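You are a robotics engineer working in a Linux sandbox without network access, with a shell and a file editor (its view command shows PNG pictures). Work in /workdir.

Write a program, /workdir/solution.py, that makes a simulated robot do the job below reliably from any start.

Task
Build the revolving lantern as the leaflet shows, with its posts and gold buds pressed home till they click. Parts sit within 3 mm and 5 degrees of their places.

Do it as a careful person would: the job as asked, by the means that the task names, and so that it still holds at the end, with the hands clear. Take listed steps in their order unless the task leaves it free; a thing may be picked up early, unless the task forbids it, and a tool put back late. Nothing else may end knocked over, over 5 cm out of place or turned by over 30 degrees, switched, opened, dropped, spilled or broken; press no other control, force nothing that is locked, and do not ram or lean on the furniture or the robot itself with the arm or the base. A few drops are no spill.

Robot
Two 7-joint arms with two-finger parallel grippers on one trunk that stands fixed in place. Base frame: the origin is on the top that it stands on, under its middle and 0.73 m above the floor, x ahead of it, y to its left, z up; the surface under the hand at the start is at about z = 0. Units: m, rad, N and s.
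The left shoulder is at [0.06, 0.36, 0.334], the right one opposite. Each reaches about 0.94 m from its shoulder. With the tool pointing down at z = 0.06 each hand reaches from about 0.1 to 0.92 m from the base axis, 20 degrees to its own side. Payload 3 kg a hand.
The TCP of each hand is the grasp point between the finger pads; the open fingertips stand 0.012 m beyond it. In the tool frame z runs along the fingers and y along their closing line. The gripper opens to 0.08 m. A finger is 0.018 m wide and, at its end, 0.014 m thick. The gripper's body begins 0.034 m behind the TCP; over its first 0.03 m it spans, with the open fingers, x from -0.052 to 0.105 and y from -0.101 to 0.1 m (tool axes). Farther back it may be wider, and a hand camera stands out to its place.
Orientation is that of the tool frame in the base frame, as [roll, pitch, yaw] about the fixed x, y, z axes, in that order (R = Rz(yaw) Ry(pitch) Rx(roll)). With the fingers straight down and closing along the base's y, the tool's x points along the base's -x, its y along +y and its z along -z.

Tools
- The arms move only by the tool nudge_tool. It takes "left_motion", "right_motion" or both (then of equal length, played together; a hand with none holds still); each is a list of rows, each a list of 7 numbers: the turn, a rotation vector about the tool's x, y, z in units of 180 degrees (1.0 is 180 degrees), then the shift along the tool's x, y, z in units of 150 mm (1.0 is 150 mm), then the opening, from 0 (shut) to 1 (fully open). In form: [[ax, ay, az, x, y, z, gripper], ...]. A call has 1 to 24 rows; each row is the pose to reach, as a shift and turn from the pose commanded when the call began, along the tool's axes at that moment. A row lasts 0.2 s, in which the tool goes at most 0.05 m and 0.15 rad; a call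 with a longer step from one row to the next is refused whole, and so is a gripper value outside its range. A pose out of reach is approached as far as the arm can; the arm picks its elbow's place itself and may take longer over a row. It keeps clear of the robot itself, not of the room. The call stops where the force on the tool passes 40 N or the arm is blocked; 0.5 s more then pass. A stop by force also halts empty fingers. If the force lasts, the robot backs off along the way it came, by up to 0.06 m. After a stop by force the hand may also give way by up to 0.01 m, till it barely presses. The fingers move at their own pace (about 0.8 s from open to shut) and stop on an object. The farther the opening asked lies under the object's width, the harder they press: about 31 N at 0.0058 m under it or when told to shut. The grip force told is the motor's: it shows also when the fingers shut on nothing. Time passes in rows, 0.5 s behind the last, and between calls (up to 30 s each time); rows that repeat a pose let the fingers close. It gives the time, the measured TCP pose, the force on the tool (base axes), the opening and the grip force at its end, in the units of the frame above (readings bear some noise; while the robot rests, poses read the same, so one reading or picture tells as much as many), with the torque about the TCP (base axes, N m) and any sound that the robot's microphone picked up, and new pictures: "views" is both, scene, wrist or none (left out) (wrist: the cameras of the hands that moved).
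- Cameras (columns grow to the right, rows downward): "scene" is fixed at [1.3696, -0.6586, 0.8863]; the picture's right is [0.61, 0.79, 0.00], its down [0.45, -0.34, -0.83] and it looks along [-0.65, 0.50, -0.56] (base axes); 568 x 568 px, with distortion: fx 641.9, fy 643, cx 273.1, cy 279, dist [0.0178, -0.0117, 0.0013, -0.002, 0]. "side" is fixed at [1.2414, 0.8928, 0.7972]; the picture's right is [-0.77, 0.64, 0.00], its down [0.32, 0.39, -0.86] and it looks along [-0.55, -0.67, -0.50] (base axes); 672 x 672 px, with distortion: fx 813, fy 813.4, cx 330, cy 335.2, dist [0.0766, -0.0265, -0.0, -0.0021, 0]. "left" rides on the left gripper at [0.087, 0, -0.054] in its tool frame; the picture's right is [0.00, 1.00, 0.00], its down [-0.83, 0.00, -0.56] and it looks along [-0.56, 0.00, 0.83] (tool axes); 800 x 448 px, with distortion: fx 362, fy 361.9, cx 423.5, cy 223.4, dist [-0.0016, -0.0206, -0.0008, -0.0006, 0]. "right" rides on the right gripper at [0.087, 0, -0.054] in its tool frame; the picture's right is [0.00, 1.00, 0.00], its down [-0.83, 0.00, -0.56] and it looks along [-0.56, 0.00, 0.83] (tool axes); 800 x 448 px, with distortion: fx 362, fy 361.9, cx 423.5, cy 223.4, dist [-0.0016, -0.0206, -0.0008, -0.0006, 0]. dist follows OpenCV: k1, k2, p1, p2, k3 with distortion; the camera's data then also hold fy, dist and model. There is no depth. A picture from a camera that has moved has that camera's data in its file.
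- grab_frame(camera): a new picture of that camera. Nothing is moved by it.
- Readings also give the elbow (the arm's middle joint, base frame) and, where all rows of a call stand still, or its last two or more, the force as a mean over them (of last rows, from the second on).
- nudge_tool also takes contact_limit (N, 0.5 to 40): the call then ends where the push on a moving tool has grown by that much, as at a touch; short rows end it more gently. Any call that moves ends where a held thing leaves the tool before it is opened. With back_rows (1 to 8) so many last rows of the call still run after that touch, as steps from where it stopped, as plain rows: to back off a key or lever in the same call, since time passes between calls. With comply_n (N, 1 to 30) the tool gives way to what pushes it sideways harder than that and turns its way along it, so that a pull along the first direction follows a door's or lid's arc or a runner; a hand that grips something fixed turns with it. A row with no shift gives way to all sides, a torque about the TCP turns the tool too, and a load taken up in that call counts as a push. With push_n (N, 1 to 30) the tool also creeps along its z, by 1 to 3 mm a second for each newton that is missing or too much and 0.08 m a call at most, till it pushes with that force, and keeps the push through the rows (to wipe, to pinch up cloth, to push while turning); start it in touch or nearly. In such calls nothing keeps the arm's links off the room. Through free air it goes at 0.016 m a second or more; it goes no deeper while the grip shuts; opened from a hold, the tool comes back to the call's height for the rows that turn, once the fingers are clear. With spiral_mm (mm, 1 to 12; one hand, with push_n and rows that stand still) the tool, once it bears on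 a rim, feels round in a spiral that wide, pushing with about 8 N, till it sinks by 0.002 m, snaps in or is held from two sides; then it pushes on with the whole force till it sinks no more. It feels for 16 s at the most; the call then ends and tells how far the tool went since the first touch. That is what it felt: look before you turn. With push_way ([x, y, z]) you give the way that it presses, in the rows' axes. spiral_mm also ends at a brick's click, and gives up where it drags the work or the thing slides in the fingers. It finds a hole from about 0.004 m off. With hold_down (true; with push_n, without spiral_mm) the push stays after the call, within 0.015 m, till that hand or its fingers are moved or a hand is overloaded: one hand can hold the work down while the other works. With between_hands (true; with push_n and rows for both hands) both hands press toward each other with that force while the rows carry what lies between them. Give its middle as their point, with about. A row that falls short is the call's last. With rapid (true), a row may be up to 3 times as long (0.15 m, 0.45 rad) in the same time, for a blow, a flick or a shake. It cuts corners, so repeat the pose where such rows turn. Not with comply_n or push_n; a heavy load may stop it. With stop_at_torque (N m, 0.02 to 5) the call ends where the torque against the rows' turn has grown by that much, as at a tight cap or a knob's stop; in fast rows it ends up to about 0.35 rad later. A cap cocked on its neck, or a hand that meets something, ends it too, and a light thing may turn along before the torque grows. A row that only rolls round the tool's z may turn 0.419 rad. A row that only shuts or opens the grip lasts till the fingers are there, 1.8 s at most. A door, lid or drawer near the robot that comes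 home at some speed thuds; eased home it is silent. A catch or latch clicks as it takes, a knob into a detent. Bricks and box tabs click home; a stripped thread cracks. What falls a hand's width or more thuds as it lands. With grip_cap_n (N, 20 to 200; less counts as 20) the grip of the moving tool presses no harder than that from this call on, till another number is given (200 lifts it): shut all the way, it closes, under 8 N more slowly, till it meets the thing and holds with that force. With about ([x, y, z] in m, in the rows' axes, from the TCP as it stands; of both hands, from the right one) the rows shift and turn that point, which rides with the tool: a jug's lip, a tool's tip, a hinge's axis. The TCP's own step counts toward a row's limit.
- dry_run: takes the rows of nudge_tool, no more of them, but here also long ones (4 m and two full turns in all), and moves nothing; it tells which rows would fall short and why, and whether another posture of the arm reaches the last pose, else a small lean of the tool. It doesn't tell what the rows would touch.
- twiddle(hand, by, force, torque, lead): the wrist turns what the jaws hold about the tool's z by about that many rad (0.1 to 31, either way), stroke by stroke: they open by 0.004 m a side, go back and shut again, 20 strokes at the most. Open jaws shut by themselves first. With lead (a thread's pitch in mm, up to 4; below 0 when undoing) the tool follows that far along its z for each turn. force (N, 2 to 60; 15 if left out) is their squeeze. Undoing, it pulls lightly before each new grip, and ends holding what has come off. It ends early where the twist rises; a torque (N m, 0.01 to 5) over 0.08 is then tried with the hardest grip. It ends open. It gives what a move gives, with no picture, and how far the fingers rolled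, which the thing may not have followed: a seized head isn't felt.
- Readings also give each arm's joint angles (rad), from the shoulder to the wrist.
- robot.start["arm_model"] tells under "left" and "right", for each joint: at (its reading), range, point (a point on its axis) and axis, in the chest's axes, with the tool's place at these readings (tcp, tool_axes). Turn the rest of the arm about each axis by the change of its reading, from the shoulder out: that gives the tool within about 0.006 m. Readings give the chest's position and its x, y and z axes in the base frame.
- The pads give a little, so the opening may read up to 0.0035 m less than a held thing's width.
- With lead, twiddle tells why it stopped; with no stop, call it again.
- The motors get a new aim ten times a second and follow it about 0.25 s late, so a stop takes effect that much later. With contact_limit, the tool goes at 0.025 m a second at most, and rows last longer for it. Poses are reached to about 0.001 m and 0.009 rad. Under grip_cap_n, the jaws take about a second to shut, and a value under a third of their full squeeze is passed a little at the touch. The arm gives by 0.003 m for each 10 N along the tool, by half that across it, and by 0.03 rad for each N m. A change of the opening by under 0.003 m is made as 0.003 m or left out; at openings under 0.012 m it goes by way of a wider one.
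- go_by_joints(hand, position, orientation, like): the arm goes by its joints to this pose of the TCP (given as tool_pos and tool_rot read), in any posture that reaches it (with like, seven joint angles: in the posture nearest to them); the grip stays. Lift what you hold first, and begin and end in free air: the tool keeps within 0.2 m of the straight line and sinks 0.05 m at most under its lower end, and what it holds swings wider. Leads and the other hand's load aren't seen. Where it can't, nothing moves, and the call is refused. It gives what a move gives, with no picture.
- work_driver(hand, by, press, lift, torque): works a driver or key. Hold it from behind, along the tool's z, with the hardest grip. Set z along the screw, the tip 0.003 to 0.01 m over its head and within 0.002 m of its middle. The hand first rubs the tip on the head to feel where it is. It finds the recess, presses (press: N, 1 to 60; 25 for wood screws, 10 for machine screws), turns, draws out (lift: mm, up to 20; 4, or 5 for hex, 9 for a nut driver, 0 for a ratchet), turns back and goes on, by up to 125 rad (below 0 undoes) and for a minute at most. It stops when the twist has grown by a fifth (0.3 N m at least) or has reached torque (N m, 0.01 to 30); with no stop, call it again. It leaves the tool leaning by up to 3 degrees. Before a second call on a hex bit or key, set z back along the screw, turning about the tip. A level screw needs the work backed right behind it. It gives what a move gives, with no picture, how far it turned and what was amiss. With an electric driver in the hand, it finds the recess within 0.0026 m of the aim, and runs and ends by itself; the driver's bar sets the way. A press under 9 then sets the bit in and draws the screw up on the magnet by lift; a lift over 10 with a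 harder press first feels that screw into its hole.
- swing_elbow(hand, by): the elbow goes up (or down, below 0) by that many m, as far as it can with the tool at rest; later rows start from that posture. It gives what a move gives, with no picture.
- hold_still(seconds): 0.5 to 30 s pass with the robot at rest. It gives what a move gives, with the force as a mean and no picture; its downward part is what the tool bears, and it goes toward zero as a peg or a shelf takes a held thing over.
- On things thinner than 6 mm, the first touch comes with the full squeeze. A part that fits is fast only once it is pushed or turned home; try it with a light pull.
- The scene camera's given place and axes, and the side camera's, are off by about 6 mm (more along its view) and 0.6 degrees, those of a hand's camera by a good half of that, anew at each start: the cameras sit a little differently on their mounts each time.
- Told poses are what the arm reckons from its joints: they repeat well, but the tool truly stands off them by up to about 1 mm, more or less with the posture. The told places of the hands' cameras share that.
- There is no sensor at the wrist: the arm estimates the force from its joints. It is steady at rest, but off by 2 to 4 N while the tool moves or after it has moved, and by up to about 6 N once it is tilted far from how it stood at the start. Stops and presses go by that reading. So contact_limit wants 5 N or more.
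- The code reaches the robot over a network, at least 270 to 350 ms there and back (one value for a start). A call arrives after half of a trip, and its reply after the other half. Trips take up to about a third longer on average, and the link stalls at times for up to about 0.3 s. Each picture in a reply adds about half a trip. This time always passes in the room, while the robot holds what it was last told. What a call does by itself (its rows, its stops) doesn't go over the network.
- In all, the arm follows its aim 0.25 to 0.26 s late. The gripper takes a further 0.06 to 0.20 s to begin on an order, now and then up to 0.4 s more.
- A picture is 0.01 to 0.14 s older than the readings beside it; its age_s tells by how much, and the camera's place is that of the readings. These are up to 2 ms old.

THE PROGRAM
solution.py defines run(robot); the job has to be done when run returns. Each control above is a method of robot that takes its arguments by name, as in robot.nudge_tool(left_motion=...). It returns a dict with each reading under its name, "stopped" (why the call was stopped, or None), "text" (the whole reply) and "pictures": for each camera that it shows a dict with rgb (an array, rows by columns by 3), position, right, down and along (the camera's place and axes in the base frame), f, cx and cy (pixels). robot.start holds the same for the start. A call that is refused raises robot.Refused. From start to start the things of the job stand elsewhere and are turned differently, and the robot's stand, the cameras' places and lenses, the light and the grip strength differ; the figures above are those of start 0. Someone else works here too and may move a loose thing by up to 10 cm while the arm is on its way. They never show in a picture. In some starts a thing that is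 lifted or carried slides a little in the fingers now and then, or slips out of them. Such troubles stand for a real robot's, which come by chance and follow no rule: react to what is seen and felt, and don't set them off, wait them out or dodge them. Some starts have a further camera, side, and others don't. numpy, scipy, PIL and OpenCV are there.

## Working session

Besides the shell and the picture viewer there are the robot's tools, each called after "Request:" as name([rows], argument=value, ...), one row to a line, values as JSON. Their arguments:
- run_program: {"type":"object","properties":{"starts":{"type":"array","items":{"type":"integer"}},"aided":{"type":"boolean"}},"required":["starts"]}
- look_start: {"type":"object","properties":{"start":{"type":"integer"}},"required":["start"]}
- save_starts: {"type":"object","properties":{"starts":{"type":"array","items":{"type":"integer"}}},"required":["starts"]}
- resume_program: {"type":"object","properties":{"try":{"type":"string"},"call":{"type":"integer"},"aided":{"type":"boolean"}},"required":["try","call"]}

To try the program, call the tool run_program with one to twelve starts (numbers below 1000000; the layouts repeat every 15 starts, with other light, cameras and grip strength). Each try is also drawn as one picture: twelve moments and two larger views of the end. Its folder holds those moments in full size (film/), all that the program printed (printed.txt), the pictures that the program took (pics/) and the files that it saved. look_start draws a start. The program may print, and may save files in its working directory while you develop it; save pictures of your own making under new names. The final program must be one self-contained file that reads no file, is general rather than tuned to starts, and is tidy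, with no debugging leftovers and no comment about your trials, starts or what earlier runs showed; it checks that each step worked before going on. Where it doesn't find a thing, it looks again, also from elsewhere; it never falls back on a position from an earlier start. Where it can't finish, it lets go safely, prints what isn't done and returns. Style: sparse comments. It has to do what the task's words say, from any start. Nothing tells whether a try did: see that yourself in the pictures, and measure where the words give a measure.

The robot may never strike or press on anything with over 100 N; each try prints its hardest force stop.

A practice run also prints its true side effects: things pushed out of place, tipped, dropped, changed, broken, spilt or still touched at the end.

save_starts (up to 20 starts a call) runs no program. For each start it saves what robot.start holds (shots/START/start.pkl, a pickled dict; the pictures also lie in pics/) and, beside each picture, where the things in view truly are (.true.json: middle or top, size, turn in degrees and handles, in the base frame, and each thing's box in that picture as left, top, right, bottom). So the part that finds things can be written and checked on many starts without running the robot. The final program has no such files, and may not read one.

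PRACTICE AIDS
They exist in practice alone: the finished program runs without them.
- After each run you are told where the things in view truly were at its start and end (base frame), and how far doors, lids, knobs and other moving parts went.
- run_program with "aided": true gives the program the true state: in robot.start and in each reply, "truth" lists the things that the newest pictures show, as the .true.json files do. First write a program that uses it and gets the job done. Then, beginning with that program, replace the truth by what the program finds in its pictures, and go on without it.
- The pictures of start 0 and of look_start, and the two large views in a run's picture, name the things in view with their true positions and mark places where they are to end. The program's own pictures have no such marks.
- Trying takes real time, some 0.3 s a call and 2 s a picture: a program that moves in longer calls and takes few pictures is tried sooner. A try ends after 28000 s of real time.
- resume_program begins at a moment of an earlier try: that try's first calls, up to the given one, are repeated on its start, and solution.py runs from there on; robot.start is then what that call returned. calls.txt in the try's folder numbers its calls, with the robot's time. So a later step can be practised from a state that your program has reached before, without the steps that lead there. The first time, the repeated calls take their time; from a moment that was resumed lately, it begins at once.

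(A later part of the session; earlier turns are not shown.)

```bash
cd /workdir; wc -l dev/src/*.py; cat dev/build.sh
```

```text
  116 dev/src/a_core.py
  129 dev/src/b_kin.py
  130 dev/src/c_shapes.py
  230 dev/src/d_sight.py
  118 dev/src/e_search.py
  152 dev/src/f_kit.py
  311 dev/src/g_scene.py
  192 dev/src/h_arm.py
  480 dev/src/i_job.py
 1858 total
#!/bin/sh
cd /workdir && cat dev/src/*.py > dev/full.py && cat dev/full.py "$@" > solution.py
```

```bash
cd /workdir; cat dev/src/f_kit.py
```

```text
# ---------------------------------------------------------------- the parts

@dataclass(eq=False)
class Grip:
    pose: np.ndarray     # of the tool, in the part's frame
    width: float
    play: float          # between each open finger and the part
    cost: float
    rough: bool = False  # good only for the part as it lies

    @property
    def opening(self):
        return self.width + 2 * self.play


def top_grips(height, width, play=10, pitches=(0,), yaws=(0,)):
    """Grips from above at a height on the part's axis; mm and degrees."""
    return [Grip(hand_pose(Z * height / 1000, yaw * DEG, pitch * DEG), width / 1000, play / 1000,
                 abs(pitch) / 10 + yaw / 100) for pitch in pitches for yaw in yaws]


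def side_grips(heights, widths, play, pitches, backs=(3.5, 6), yaws=(0,)):
    """Grips across the axis, with the camera toward either end, deep and shallow; the first height is the best."""
    return [Grip(hand_pose(Z * height / 1000, yaw * DEG, s * pitch * DEG) @ pose(-Z * back / 1000),
                 width / 1000, play / 1000,
                 (90 - pitch) / 20 + 0.5 * (s < 0) + 0.2 * (back - 3) + abs(height - heights[0]) / 50)
            for (height, width), pitch, s, back, yaw
            in itertools.product(np.broadcast(heights, widths), pitches, (1, -1), backs, yaws)]


def tight_grips(part):
    """More grips on a lying part, for tight spots: all along a long one, and from all sides on a small one."""
    if part.shape is POST:
        return side_grips((84, 64, 104, 44, 124, 24, 146, 2, 168), [16] * 7 + [10, 7], 5,
                          (90, 72, 55), (6, 9), (0, 12, -12, 22, -22))
    if part.shape is LAMP:
        return (side_grips((38, 60), 16, 6, (90, 72, 55)) + side_grips([12], 36, 6, (90, 72, 55))
                + side_grips((90, 104), 4, 6, (90, 72, 55)))
    grips = []
    for yaw, pitch in itertools.product(steps(10), (0, 15, -15, 30, -30)) if part.shape is BUD else ():
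        tool = hand_pose(part.middle, yaw * DEG, pitch * DEG)
        cloud = carry(inv(tool), part.cloud)
        ends = np.array([cloud[s * cloud[:, 1] > (s * cloud[:, 1]).max() - 0.0005].mean(0) for s in (-1, 1)])
        (x, y, _), (skew, width, _) = ends.mean(0), ends[1] - ends[0]
        for aside, past in itertools.product((0, 0.003, -0.003, 0.0055, -0.0055), (0.008, 0.005, 0.0025)):
            if abs(skew) / 2 + abs(aside) < 0.0085:
                place = tool @ pose((x + aside, y, ends[:, 2].max() + past - 0.012))
                cost = 0.5 + abs(pitch) / 40 + 100 * (abs(aside) + abs(skew)) + 0.003 / past
                grips.append(Grip(inv(part.pose) @ place, width, 0.004, cost, rough=True))
    return grips


@dataclass
class Kind:
    name: str
    shape: Shape
    seats: list             # where they go, in the base's frame
    turns: int              # its symmetry; 0 is round
    marks: list             # the solids to search for
    stances: list           # how it is laid out
    fallen: list            # how else it may come to rest
    tries: int              # how many of these to fit at each likely place
    spread: tuple           # how far off a likely place may be
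    least: float            # the support that counts as found
    grips: list             # for putting it in
    lead: float             # height over its seat at which it is lined up
    entered: float          # height over its seat below which it has found its way in
    clicks: bool = False
    rack: Shape = None
    side_grips: list = ()   # for standing it up
    flanks: tuple = (90,)   # its tilts when it lies, in degrees

    @property
    def nearby(self):
        return np.minimum(self.spread, (4, 4, 1, 8, 8, 8))

    @property
    def spins(self):
        count = self.turns or 24
        return [spin(Z * 2 * np.pi * k / count) for k in range(count)]

    def matched(self, goal, now):
        """The goal, turned by the part's symmetry to be most like the present pose."""
        yaw = twist_between(goal, now)
        return goal @ spin(Z * (yaw - wrap(yaw, 2 * np.pi / self.turns) if self.turns else yaw))


class Part(Thing):
    def __init__(self, kind, place):
        super().__init__(kind.shape, place)
        self.kind = kind

    @property
    def stands(self):
        return tilt_of(self.pose) < 30 * DEG

    @property
    def grips(self):
        return self.kind.grips if self.stands else [*self.kind.side_grips, *tight_grips(self)]

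    def rocked(self):
        """Yields a lying part as it would rest on each of its flanks."""
        for tilt in () if self.stands else self.kind.flanks:
            turn = spin(unit(np.cross(Z, self.pose[:3, 2])) * (tilt * DEG - tilt_of(self.pose)))
            thing = Thing(self.shape, turn @ self.pose)
            yield thing.moved(pose(np.r_[(self.middle - thing.middle)[:2], self.bottom - thing.bottom]))


def steps(step, end=360):
    return range(0, end, step)


def corner_seats(z):
    return [upright((x * PITCH, y * PITCH, z)) for x, y in CORNERS]


def screen_kind(name, shape, way):
    seats = [upright(s * PITCH * way, np.pi / 2 * way[0]) for s in (-1, 1)]
    fallen = (resting(shape, (0.014, 0.032), (0, 12, 24, 40), steps(15), X)
              + resting(shape, (0.008, 0.026), (90, 80, 60), steps(15), X))
    return Kind(name, shape, seats, 2, [0], resting(shape, 0.016, turns=(0, 90)), fallen, 1, (5, 5, 2, 3, 3, 3), 0.3,
                top_grips(133, 4, 9), lead=0.168, entered=0.006, rack=SCREEN_RACK)


POSTS = Kind('post', POST, corner_seats(-0.014), 4, [0, 1, 2, 3], resting(POST, 0.014),
             resting(POST, (0.006, 0.028, BASE_TOP), turns=(0, 30, 60))
             + resting(POST, (0.008, 0.028, BASE_TOP), [90], steps(10, 180))
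             + resting(POST, 0.012, (80, 65, 50), steps(12)),
             1, (5, 5, 1, 2, 2, 2), 0.33, top_grips(147, 16), lead=0.024, entered=0.009, clicks=True, rack=POST_RACK,
             side_grips=side_grips((110, 140, 80), 16, 7, (90, 70, 50), (5.5, 8)))
LAMPS = Kind('lamp', LAMP, [pose()], 0, [0, 1],
             resting(LAMP, (TRAY_TOP, 0)) + resting(LAMP, 0.001, (90, 100.3), steps(20)),
             resting(LAMP, BASE_TOP, (0, 12), steps(90)) + resting(LAMP, (TRAY_TOP, BASE_TOP), (90, 100.3), steps(20)),
             3, (6, 6, 6, 8, 8, 8), 0.28, top_grips(97, 4, 10, (0, 12, -12, 24, -24)), lead=0.018, entered=0.004,
             side_grips=side_grips((52, 60), 16, 8, (90, 84, 78, 70, 60)), flanks=(90, 100.3))
DRUMS = Kind('drum', DRUM, [pose(Z * 0.030)], 0, [3],
             resting(DRUM, TRAY_TOP) + resting(DRUM, 0.002, [13], steps(45)) + resting(DRUM, 0.006, [90], steps(20)),
             resting(DRUM, (TRAY_TOP, BASE_TOP, 0.07), (10, 30), steps(45)),
             4, (8, 8, 6, 8, 8, 8), 0.4, top_grips(99, 16, 10, (0, 15, -15)), lead=0.095, entered=0.005,
             side_grips=side_grips([101], 16, 10, (70, 60, 50)))
YELLOWS = screen_kind('yellow screen', YELLOW_SCREEN, X)
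PINKS = screen_kind('pink screen', PINK_SCREEN, Y)
FRAMES = Kind('top frame', FRAME, [pose(Z * 0.142)], 4, list(range(6)), resting(FRAME, TRAY_TOP, turns=steps(10, 90)),
              resting(FRAME, (0, 0.025, 0.185, 0.2), turns=steps(10, 90)),
              1, (6, 6, 5, 3, 3, 6), 0.45, top_grips(24, 21, yaws=(0, 30, 60)), lead=0.03, entered=0.004)
BUDS = Kind('bud', BUD, corner_seats(0.151), 0, [0], resting(BUD, 0.006) + resting(BUD, 0.006, [90], steps(45)),
            resting(BUD, (0.034, FRAME_TOP)) + resting(BUD, (0.034, FRAME_TOP), [90], steps(45)),
            9, (6, 6, 8, 15, 15, 15), 0.42, top_grips(15, 22, 7, (0, 15, -15)), lead=0.02, entered=0.007, clicks=True,
            side_grips=side_grips([13.5], 22, 6, (90, 75)), flanks=(90, 110))
STEPS = [POSTS, LAMPS, DRUMS, YELLOWS, PINKS, FRAMES, BUDS]
```

```bash
cd /workdir; sed -n 1,420p dev/src/i_job.py
```

```text
# ---------------------------------------------------------------- the job

ATTEMPTS = 8
PECKS = 0.0013 * np.array([0 * X, 0 * X, X, -X, Y, -Y, *(1.4 * (x * X + y * Y) for x, y in CORNERS)])
SEARCH_ORDER = [FRAMES, DRUMS, POSTS, YELLOWS, PINKS, LAMPS, BUDS]


def gaze(point, height, yaw, pitch, roll=0):
    """The tool pose at a height from which its camera faces a point; angles in degrees."""
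    tool = hand_pose(Z * height, yaw * DEG, pitch * DEG, roll * DEG)
    eye, sight = carry(tool, (0.087, 0, -0.054)), tool[:3, :3] @ (-0.5, 0, 0.866)
    return shifted(tool, point - eye - sight * (point[2] - eye[2]) / sight[2])


class Job:
    def __init__(self, robot):
        self.link, self.scene = Link(robot), Scene()
        self.arms = [Arm(self.link, side) for side in ('left', 'right')]
        self.plan, self.failed = None, []   # the move in hand, and those that went wrong in this step
        self.clue = None                    # where a part went missing

    # -------- moving and looking

    def other(self, arm):
        return self.arms[arm is self.arms[0]]

    def room(self, arm):
        return Room(self.scene, self.scene.things() + [self.other(arm).body])

    def park(self, arm):
        arm.travel(self.room(arm), hand_pose((0.42, arm.sign * 0.56, 0.38)))

    def go(self, arm, target, like=None):
        """Travels to a pose, with the other arm out of the way."""
        other = self.other(arm)
        reach = min(other.sign * (at(other.aim) - carry(target, -d * Z))[1] for d in (0, 0.25))
        if reach < 0.24:
            self.park(other)
        arm.travel(self.room(arm), target, like)

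    def watch(self, arm, target):
        """Places the other hand where it sees the lantern while this one works at the target."""
        other = self.other(arm)
        post = gaze(at(self.scene.base) + Z * 0.11, 0.29, -other.sign * 118, -20)
        beyond = max(other.sign * (carry(T, -d * Z) - at(post))[1] for d in (0, 0.25) for T in (target, arm.aim))
        post = shifted(post, Y * other.sign * max(beyond + 0.245, 0))
        if gap(at(post), at(other.aim)) > 0.04 or angle_between(post, other.aim) > 0.1:
            other.travel(self.room(other), post)

    def look(self, *arms):
        reply = self.link.call('nudge_tool', **{arm.side + '_motion': [arm.row()] for arm in arms}, views='wrist')
        for arm in arms:
            arm.check_load()
        return [arm.view(reply['pictures'][arm.side], [self.other(arm).body]) for arm in arms]

    def visit(self, arm, poses, like=None):
        """Yields views from those of the poses to which there is a way."""
        for tool in poses:
            try:
                self.go(arm, tool, like)
            except NoWay:
                continue
            yield from self.look(arm)

    def tour(self, arm, poses):
        arm.grip(0.08)
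        return list(self.visit(arm, poses))

    def sweep(self, yaw, pitch, x, ys):
        return [view for arm in self.arms for view in self.tour(
            arm, [hand_pose((x, arm.sign * y + 0.02, 0.33), -arm.sign * yaw * DEG, pitch * DEG) for y in ys])]

    # -------- finding

    def survey(self):
        """Looks over the table, calibrates both cameras on the base, and finds everything."""
        views = self.sweep(0, 30, 0.51, (0.08, 0.28, 0.48))
        base = self.scene.find_base(views)
        if base is None:
            views += self.sweep(180, 12, 0.5, (0.08, 0.28, 0.48))
            base = self.scene.find_base(views)
        if base is None:
            raise Trouble('the base is not to be seen')
        bases = []
        for arm in self.arms[::-1]:
            turns = [(0, 5, 0), (45, 10, 20), (90, 30, -10), (135, 10, -20), (180, 25, 0)]
            poses = [gaze(at(base), 0.26, -arm.sign * yaw, pitch, -arm.sign * roll) for yaw, pitch, roll in turns]
            poses += [hand_pose((0.45, arm.sign * y + 0.04, 0.31), -arm.sign * np.pi, 12 * DEG) for y in (0.24, 0.46)]
            views += self.tour(arm, poses)
            own = [view for view in views if view.camera is arm.camera]
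            balance(arm.camera, own, base)
            place, share = calibrate(arm.camera, own, base, ())
            if share < 0.5:
                raise Trouble(f'the {arm.side} camera does not make out the base')
            bases.append(place)
        self.scene.find_furniture(views, bases[0])
        self.scene.gather(SEARCH_ORDER, views, self.scene.bounds(), fallen=False)
        if any(self.scene.missing(kind) for kind in STEPS):
            self.search(SEARCH_ORDER)

    def search(self, kinds):
        """Looks for missing parts: round the place where one was last, then all over the table."""
        scene, clue, views = self.scene, self.clue, []
        self.clue = None
        if clue is not None:
            arm = self.arms[int(clue[1] < 0)]
            spot, height = np.r_[clue[:2], 0.05], max(clue[2] + 0.11, 0.31)
            turns = [(-60, 0), (0, 15), (60, 0), (120, 15), (180, 0)]
            views = self.tour(arm, [gaze(spot, height, -arm.sign * yaw, pitch) for yaw, pitch in turns])
            scene.loose = [p for p in scene.loose if p.kind not in kinds or gap(p.middle, clue) > 0.03]
            low, high = scene.bounds()
            scene.gather(kinds, views, (np.maximum(low, clue[:2] - 0.2), np.minimum(high, clue[:2] + 0.2)))
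        for yaw, pitch, x in ((0, 30, 0.56), (180, 20, 0.48), (90, 25, 0.42)):
            if any(scene.missing(kind) for kind in kinds):
                views += self.sweep(yaw, pitch, x, (0.06, 0.2, 0.34, 0.48))
                scene.gather(kinds, views, scene.bounds())

    def lose(self, part, why):
        self.clue = part.middle
        if part in self.scene.loose:
            self.scene.loose.remove(part)
        raise Trouble(f'the {part.kind.name} {why}')

    def track_part(self, part, views):
        """Measures where a part is; fits that leave it resting on a face are preferred."""
        kind, others = part.kind, self.scene.things(part)
        move, share = refit([part], views, others, kind.nearby)
        fits = [(share - 0.1, share, part.moved(move))]
        for guess in () if kind.rack else (part, *part.rocked()):
            move, share = refit([guess], views, others, np.minimum(kind.nearby, (4, 4, 0.5, 0.1, 0.1, 8)))
            fits.append((share, share, guess.moved(move)))
        _, share, seen = max(fits, key=lambda f: f[0])
        newest = outlines([seen], views[-1:], others)
        if share < 0.5 * kind.least or support(newest) < 0.15 and sum(line.length.sum() for line in newest) > 120:
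            self.lose(part, 'is not where it was')
        part.pose = self.scene.settled(kind, seen.pose)

    def track_load(self, arm, views):
        """Measures how the load has slid and swivelled along the pads; gives its pose in the views."""
        tool, slip = views[0].tool, arm.load.pose @ inv(arm.grasp)
        last = tool @ pose(at(slip) * (1, 0, 1), rot(rotvec(slip) * Y)) @ arm.grasp
        best = 0.15
        for guess, reach in ((tool @ arm.grasp, 6), (last, 8), (last, 24), (shifted(last, -Z * 0.008), 16)):
            move, share = fit([Thing(arm.load.shape, guess)], views, self.scene.things(), (1, 0.4, 1.5, 0.3, 0.8, 0.4),
                              tool, (reach, reach / 2, 4, 2.5))
            if share > best:
                best, arm.load.pose = share + 0.12, inv(tool) @ move @ guess
        return tool @ arm.load.pose

    def track_lantern(self, views, others, seat):
        """Measures where the lantern stands, and makes the views agree with it round the seat."""
        scene = self.scene
        others = others + scene.fixed + scene.loose
        move, share = refit(scene.lantern, views, others, (2, 2, 0.3, 0.02, 0.02, 1), scene.base)
        if share < 0.25:
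            scene.find_lantern(views, others)
            raise Trouble('the lantern is not where it was')
        scene.move_lantern(move)
        firm = [thing for thing in scene.lantern if thing.shape in (BASE, POST)]
        for view in views:
            register(view, firm, others + scene.lantern[len(firm):], scene.base @ seat)

    # -------- handling

    def approach(self, plan):
        """Looks at the part from beside and from over it; gives the tool's pose for the grip."""
        arm, part, grip, room = plan.arm, plan.part, plan.grip, self.room(plan.arm)
        asides = (shifted(plan.pick @ pose((0, y, -0.09)), Z * z)
                  for z in np.arange(0, 0.4, 0.03) for y in (0.07, -0.07))
        asides = [tool for tool in asides if room.passage(arm, tool) > 0.022][:4]
        views, pick = list(itertools.islice(self.visit(arm, asides, plan.pick_joints), 1)), plan.pick
        for hover in (False, True) if views else (True,):
            if hover:
                self.go(arm, pick @ HOVER, plan.pick_joints)
                views += self.look(arm)
            self.track_part(part, views)
            pick = part.kind.matched(part.pose, pick @ inv(grip.pose)) @ grip.pose
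        room = Room(self.scene, self.scene.things(part))
        posture, _ = arm.model.inverse(pick[None], [arm.joints], relax=False)
        if room.hand(pick, grip.opening).min() < 0.0005 or room.arm(arm.model, posture) < 0.003:
            raise Trouble(f'there is no room round the {part.kind.name}')
        return pick

    def take(self, plan):
        """Grips a part, lifts it and sees how it sits in the fingers."""
        arm, part, grip = plan.arm, plan.part, plan.grip
        self.plan = plan
        arm.grip(grip.opening)
        pick = plan.pick = self.approach(plan)
        arm.slide(pick @ pose(-0.035 * Z))
        arm.slide(pick, step=0.005, limit=8)
        if np.linalg.norm(at(arm.tool) - at(pick)) > 0.003:
            arm.slide(pick @ HOVER)
            self.lose(part, 'has something in the way')
        arm.grasp = pose(at(inv(arm.tool) @ pick) * (1, 0, 1)) @ inv(grip.pose)
        arm.grip(0)
        if not max(grip.width - 0.009, 0.0015) < arm.read('opening') < grip.width + 0.004:
            arm.grip(grip.opening)
            arm.slide(pick @ HOVER)
            self.lose(part, 'was not caught')
        self.scene.loose.remove(part)
        arm.load, arm.width = Part(part.kind, arm.grasp), arm.read('opening')
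        arm.slide(shifted(pick, Z * 0.06), step=0.008)
        self.track_load(arm, self.look(arm))

    def let_go(self, arm):
        """Opens the fingers; gives the part as it was left."""
        part = Part(arm.load.kind, arm.tool @ arm.load.pose)
        arm.load = None
        self.scene.loose.append(part)
        arm.grip(self.plan.grip.opening)
        return part

    def set_down(self, arm, tool, like):
        """Rests the load where it would be with the tool at this pose, had it not slipped."""
        kind, grip = arm.load.kind, self.plan.grip
        goal = tool @ inv(grip.pose)
        tool = shifted(tool, Z * (goal - tool @ arm.load.pose)[2, 3])
        self.go(arm, shifted(tool, Z * 0.04), like)
        if tilt_of(goal) < 5 * DEG:
            seen = self.track_load(arm, self.look(arm))
            true = kind.matched(goal, seen) @ inv(seen) @ arm.aim
            if self.room(arm).hand(true, grip.opening).min() > 0.001:
                tool = true
        heights = []
        for peck in [*PECKS[1:], None] if kind.rack else PECKS[:1]:
            peck = PECKS[1 + np.argmin(heights)] if peck is None else peck
            arm.slide(shifted(tool, peck + Z * 0.035))
            arm.slide(shifted(tool, peck - Z * 0.01), step=0.002, limit=6)
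            heights.append(at(arm.tool)[2] - at(tool)[2])
            if heights[-1] < 0.005:
                break
        part = self.let_go(arm)
        part.pose = self.scene.settled(kind, shifted(part.pose, Z * max((goal - part.pose)[2, 3], 0)))
        arm.slide(arm.aim @ HOVER)

    def shift(self, plan):
        """Moves a part to another resting place."""
        self.take(plan)
        self.set_down(plan.arm, plan.place, plan.place_joints)

    def line_up(self, arm, seat):
        """Brings the load over its seat, by both cameras; gives the aim at which it would be seated."""
        kind = arm.load.kind
        for attempt in range(5):
            views = self.look(arm, self.other(arm))
            self.track_lantern(views, [arm.held], seat)
            seen = self.track_load(arm, views)
            goal = kind.matched(self.scene.base @ seat, seen)
            if attempt == 0 or angle_between(goal, seen) > 0.8 * DEG:
                tool = goal @ inv(seen) @ arm.aim
            else:
                tool = shifted(arm.aim, at(goal) - at(seen))
                if np.linalg.norm((at(goal) + Z * kind.lead - at(seen)) * (1, 1, 0.3)) < 0.0007:
                    break
            arm.descend(shifted(tool, Z * kind.lead))
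        return tool

    def enter(self, arm, tool):
        """Lowers the load, slowly where it may touch; tells whether it has found its way in."""
        kind = arm.load.kind
        stages = [(kind.lead - 0.036, 0.002), (0.008, 0.005)] if kind.lead > 0.05 else []
        for height, step in stages + [(0.002 if kind.clicks else -0.005, 0.002)]:
            if not arm.slide(shifted(tool, Z * height), step, limit=7):
                break
        return at(arm.tool)[2] - at(tool)[2] < kind.entered

    def press_home(self, arm, tool):
        """Presses till it clicks. The arm gives away from its shoulder, so the aim leans toward that."""
        way = -Z - 0.2 * arm.model.outward(tool)
        for depth in (0.009, 0.016):
            if not self.link.clicked:
                arm.slide(shifted(tool, way * depth), step=0.003, limit=36, rest=2)
                arm.slide(shifted(tool, Z * (at(arm.tool) - at(tool))[2]), step=0.005)
        return self.link.clicked

    def insert(self, plan, seat):
        """Takes a part, puts it in its seat and checks that it sits there."""
        arm, kind, scene = plan.arm, plan.part.kind, self.scene
        self.take(plan)
        self.watch(arm, plan.place)
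        self.go(arm, shifted(plan.place, Z * (kind.lead + 0.012)), plan.place_joints)
        self.link.clicked = False
        for peck in PECKS:
            tool = shifted(self.line_up(arm, seat), peck)
            if peck.any():
                arm.descend(shifted(tool, Z * kind.lead))
            entered = self.enter(arm, tool)
            if (self.link.clicked or entered and self.press_home(arm, tool)) if kind.clicks else entered:
                break
            arm.slide(shifted(tool, Z * (kind.lead + 0.01)), step=0.008)
        else:
            raise Trouble(f'the {kind.name} does not go in')
        part = self.let_go(arm)
        if kind.clicks:
            scene.build_in(part, seat)
        arm.slide(shifted(arm.aim, Z * 0.06))
        if not kind.clicks:
            self.check_seated(arm, part, seat)
            scene.build_in(part, seat)

    def check_seated(self, arm, part, seat):
        kind, scene = part.kind, self.scene
        views = self.look(arm, self.other(arm))
        self.track_lantern(views, [], seat)
        goal = Thing(kind.shape, kind.matched(scene.base @ seat, part.pose))
        move, share = refit([goal], views, scene.things(part), (0.7, 0.7, 1.5, 1, 1, 1))
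        part.pose = move @ goal.pose
        if share < 0.5 * kind.least:
            self.lose(part, 'is not in its place')
        if not scene.sits(part, seat):
            raise Trouble(f'the {kind.name} does not sit right')

    def put_back(self, arm):
        grip = self.plan.grip
        if arm.load.kind is POSTS and arm.width < grip.width - 0.005:  # it has slid down and hangs by its peg
            arm.load.pose = arm.grasp = inv(shifted(grip.pose, Z * (0.174 - at(grip.pose)[2])))
        self.set_down(arm, self.plan.pick, self.plan.pick_joints)

    def put_below(self, arm):
        for _ in range(5):
            if not arm.slide(shifted(arm.aim, -Z * 0.1), step=0.005, limit=6):
                break
        part = self.let_go(arm)
        arm.slide(shifted(arm.aim, Z * 0.06))
        self.lose(part, 'had to be let go')

    def free_hands(self):
        """After a trouble: puts down what is held, or notes where it was lost."""
        for arm, put in itertools.product(self.arms, (self.put_back, self.put_below)):
            try:
                if arm.load and not arm.empty:
                    put(arm)
            except Trouble as trouble:
                print(f'On putting it down: {trouble}.')
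            if arm.load and arm.empty:
                self.clue, arm.load = arm.held.middle, None
                with suppress(Trouble):
                    arm.slide(shifted(arm.aim, Z * 0.04))

    # -------- planning

    def planner(self, part, grips, goals, things):
        return Planner(Room(self.scene, things), self.arms, part.kind, grips, goals, self.failed)

    def onward(self, part, seats, things):
        """Gives a function that plans a part's next move among things: into a seat if it stands, else upright."""
        kind, scene = part.kind, self.scene
        inserter = self.planner(part, kind.grips, [scene.base @ seat for seat in seats], things)
        spots, free = scene.stations(things), scene.free_places(part, [pose()])
        for arm in self.arms:
            spots += [spot for spot in free if arm.sign * at(spot - scene.base)[1] > 0][:4]
        stander = self.planner(part, kind.side_grips, [s for s in spots if inserter.usable(Part(kind, s), 1)], things)
        return lambda there, margin=0.0015: (inserter if there.stands else stander).plan(there, margin)

    def eventual(self, part):
        """The same for the time when the steps before the part's own are done."""
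        scene, kind, earlier = self.scene, part.kind, STEPS[:STEPS.index(part.kind)]
        built = [Thing(k.shape, scene.base @ seat) for k in earlier for seat in k.seats]
        built += [Thing(kind.shape, scene.base @ seat) for seat in kind.seats[:-1]]
        gone = [other for other in scene.loose if other.kind in earlier]
        return self.onward(part, kind.seats[-1:], scene.things(part, *gone) + built)

    def plan_shift(self, part, later, shunned=()):
        """A way to stand a part up, or to bring it to a spot from which there is a way on, now or later."""
        kind, things = part.kind, self.scene.things(part)
        if part.stands:
            stances, ways = [pose()], [later]
        else:
            now = self.onward(part, [], things)
            plan = now(part)
            if plan:
                return plan
            tilt = 90 if kind is POSTS else tilt_of(part.pose) / DEG
            stances, ways = resting(kind.shape, 0, [tilt], steps(45)), [later, now]
        mover = self.planner(part, part.grips, [], things)
        mover.grips = mover.usable(part, 8)
        plans = []
        for place in self.scene.free_places(part, stances, shunned) if mover.grips else ():
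            mover.aim_at([place])
            plan = mover.plan(part)
            then = plan and foremost(way(Part(kind, place), 0.004) for way in ways)
            if then:
                plan.cost += then.cost
                plans.append(plan)
            if len(plans) == 4:
                break
        return cheapest(plans)

    def plan_clearing(self, part):
        """A way to move off one of the neighbours that leave the hand no room at a part."""
        near = [p for p in self.scene.loose if p is not part and not p.kind.rack and gap(p.middle, part.middle) < 0.25]
        near.sort(key=lambda other: gap(other.middle, part.middle))
        for count, other in enumerate(near, 1):
            if self.planner(part, part.grips, [], self.scene.things(part, *near[:count])).usable(part, 1):
                return foremost(self.plan_shift(p, self.eventual(p), [part]) for p in near[:count][::-1])

    def persist(self, kind, step):
        """Repeats a step for a kind of part till it reports that it is done."""
        self.failed, fruitless = [], 0
        for _ in range(ATTEMPTS):
            self.plan = None
            try:
                if self.clue is not None or not self.scene.parts(kind):
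                    self.search([kind])
                    fruitless += not self.scene.parts(kind)
                if fruitless == 2:
                    break
                if step():
                    return
            except Trouble as trouble:
                print(f'Trying again: {trouble}.')
                self.failed += [self.plan] if self.plan else []
                self.free_hands()
        raise Trouble(f'the {kind.name} could not be placed')

    def install(self, kind, seat):
        """Puts a part into the seat, or moves one toward that; tells whether the seat is filled."""
```

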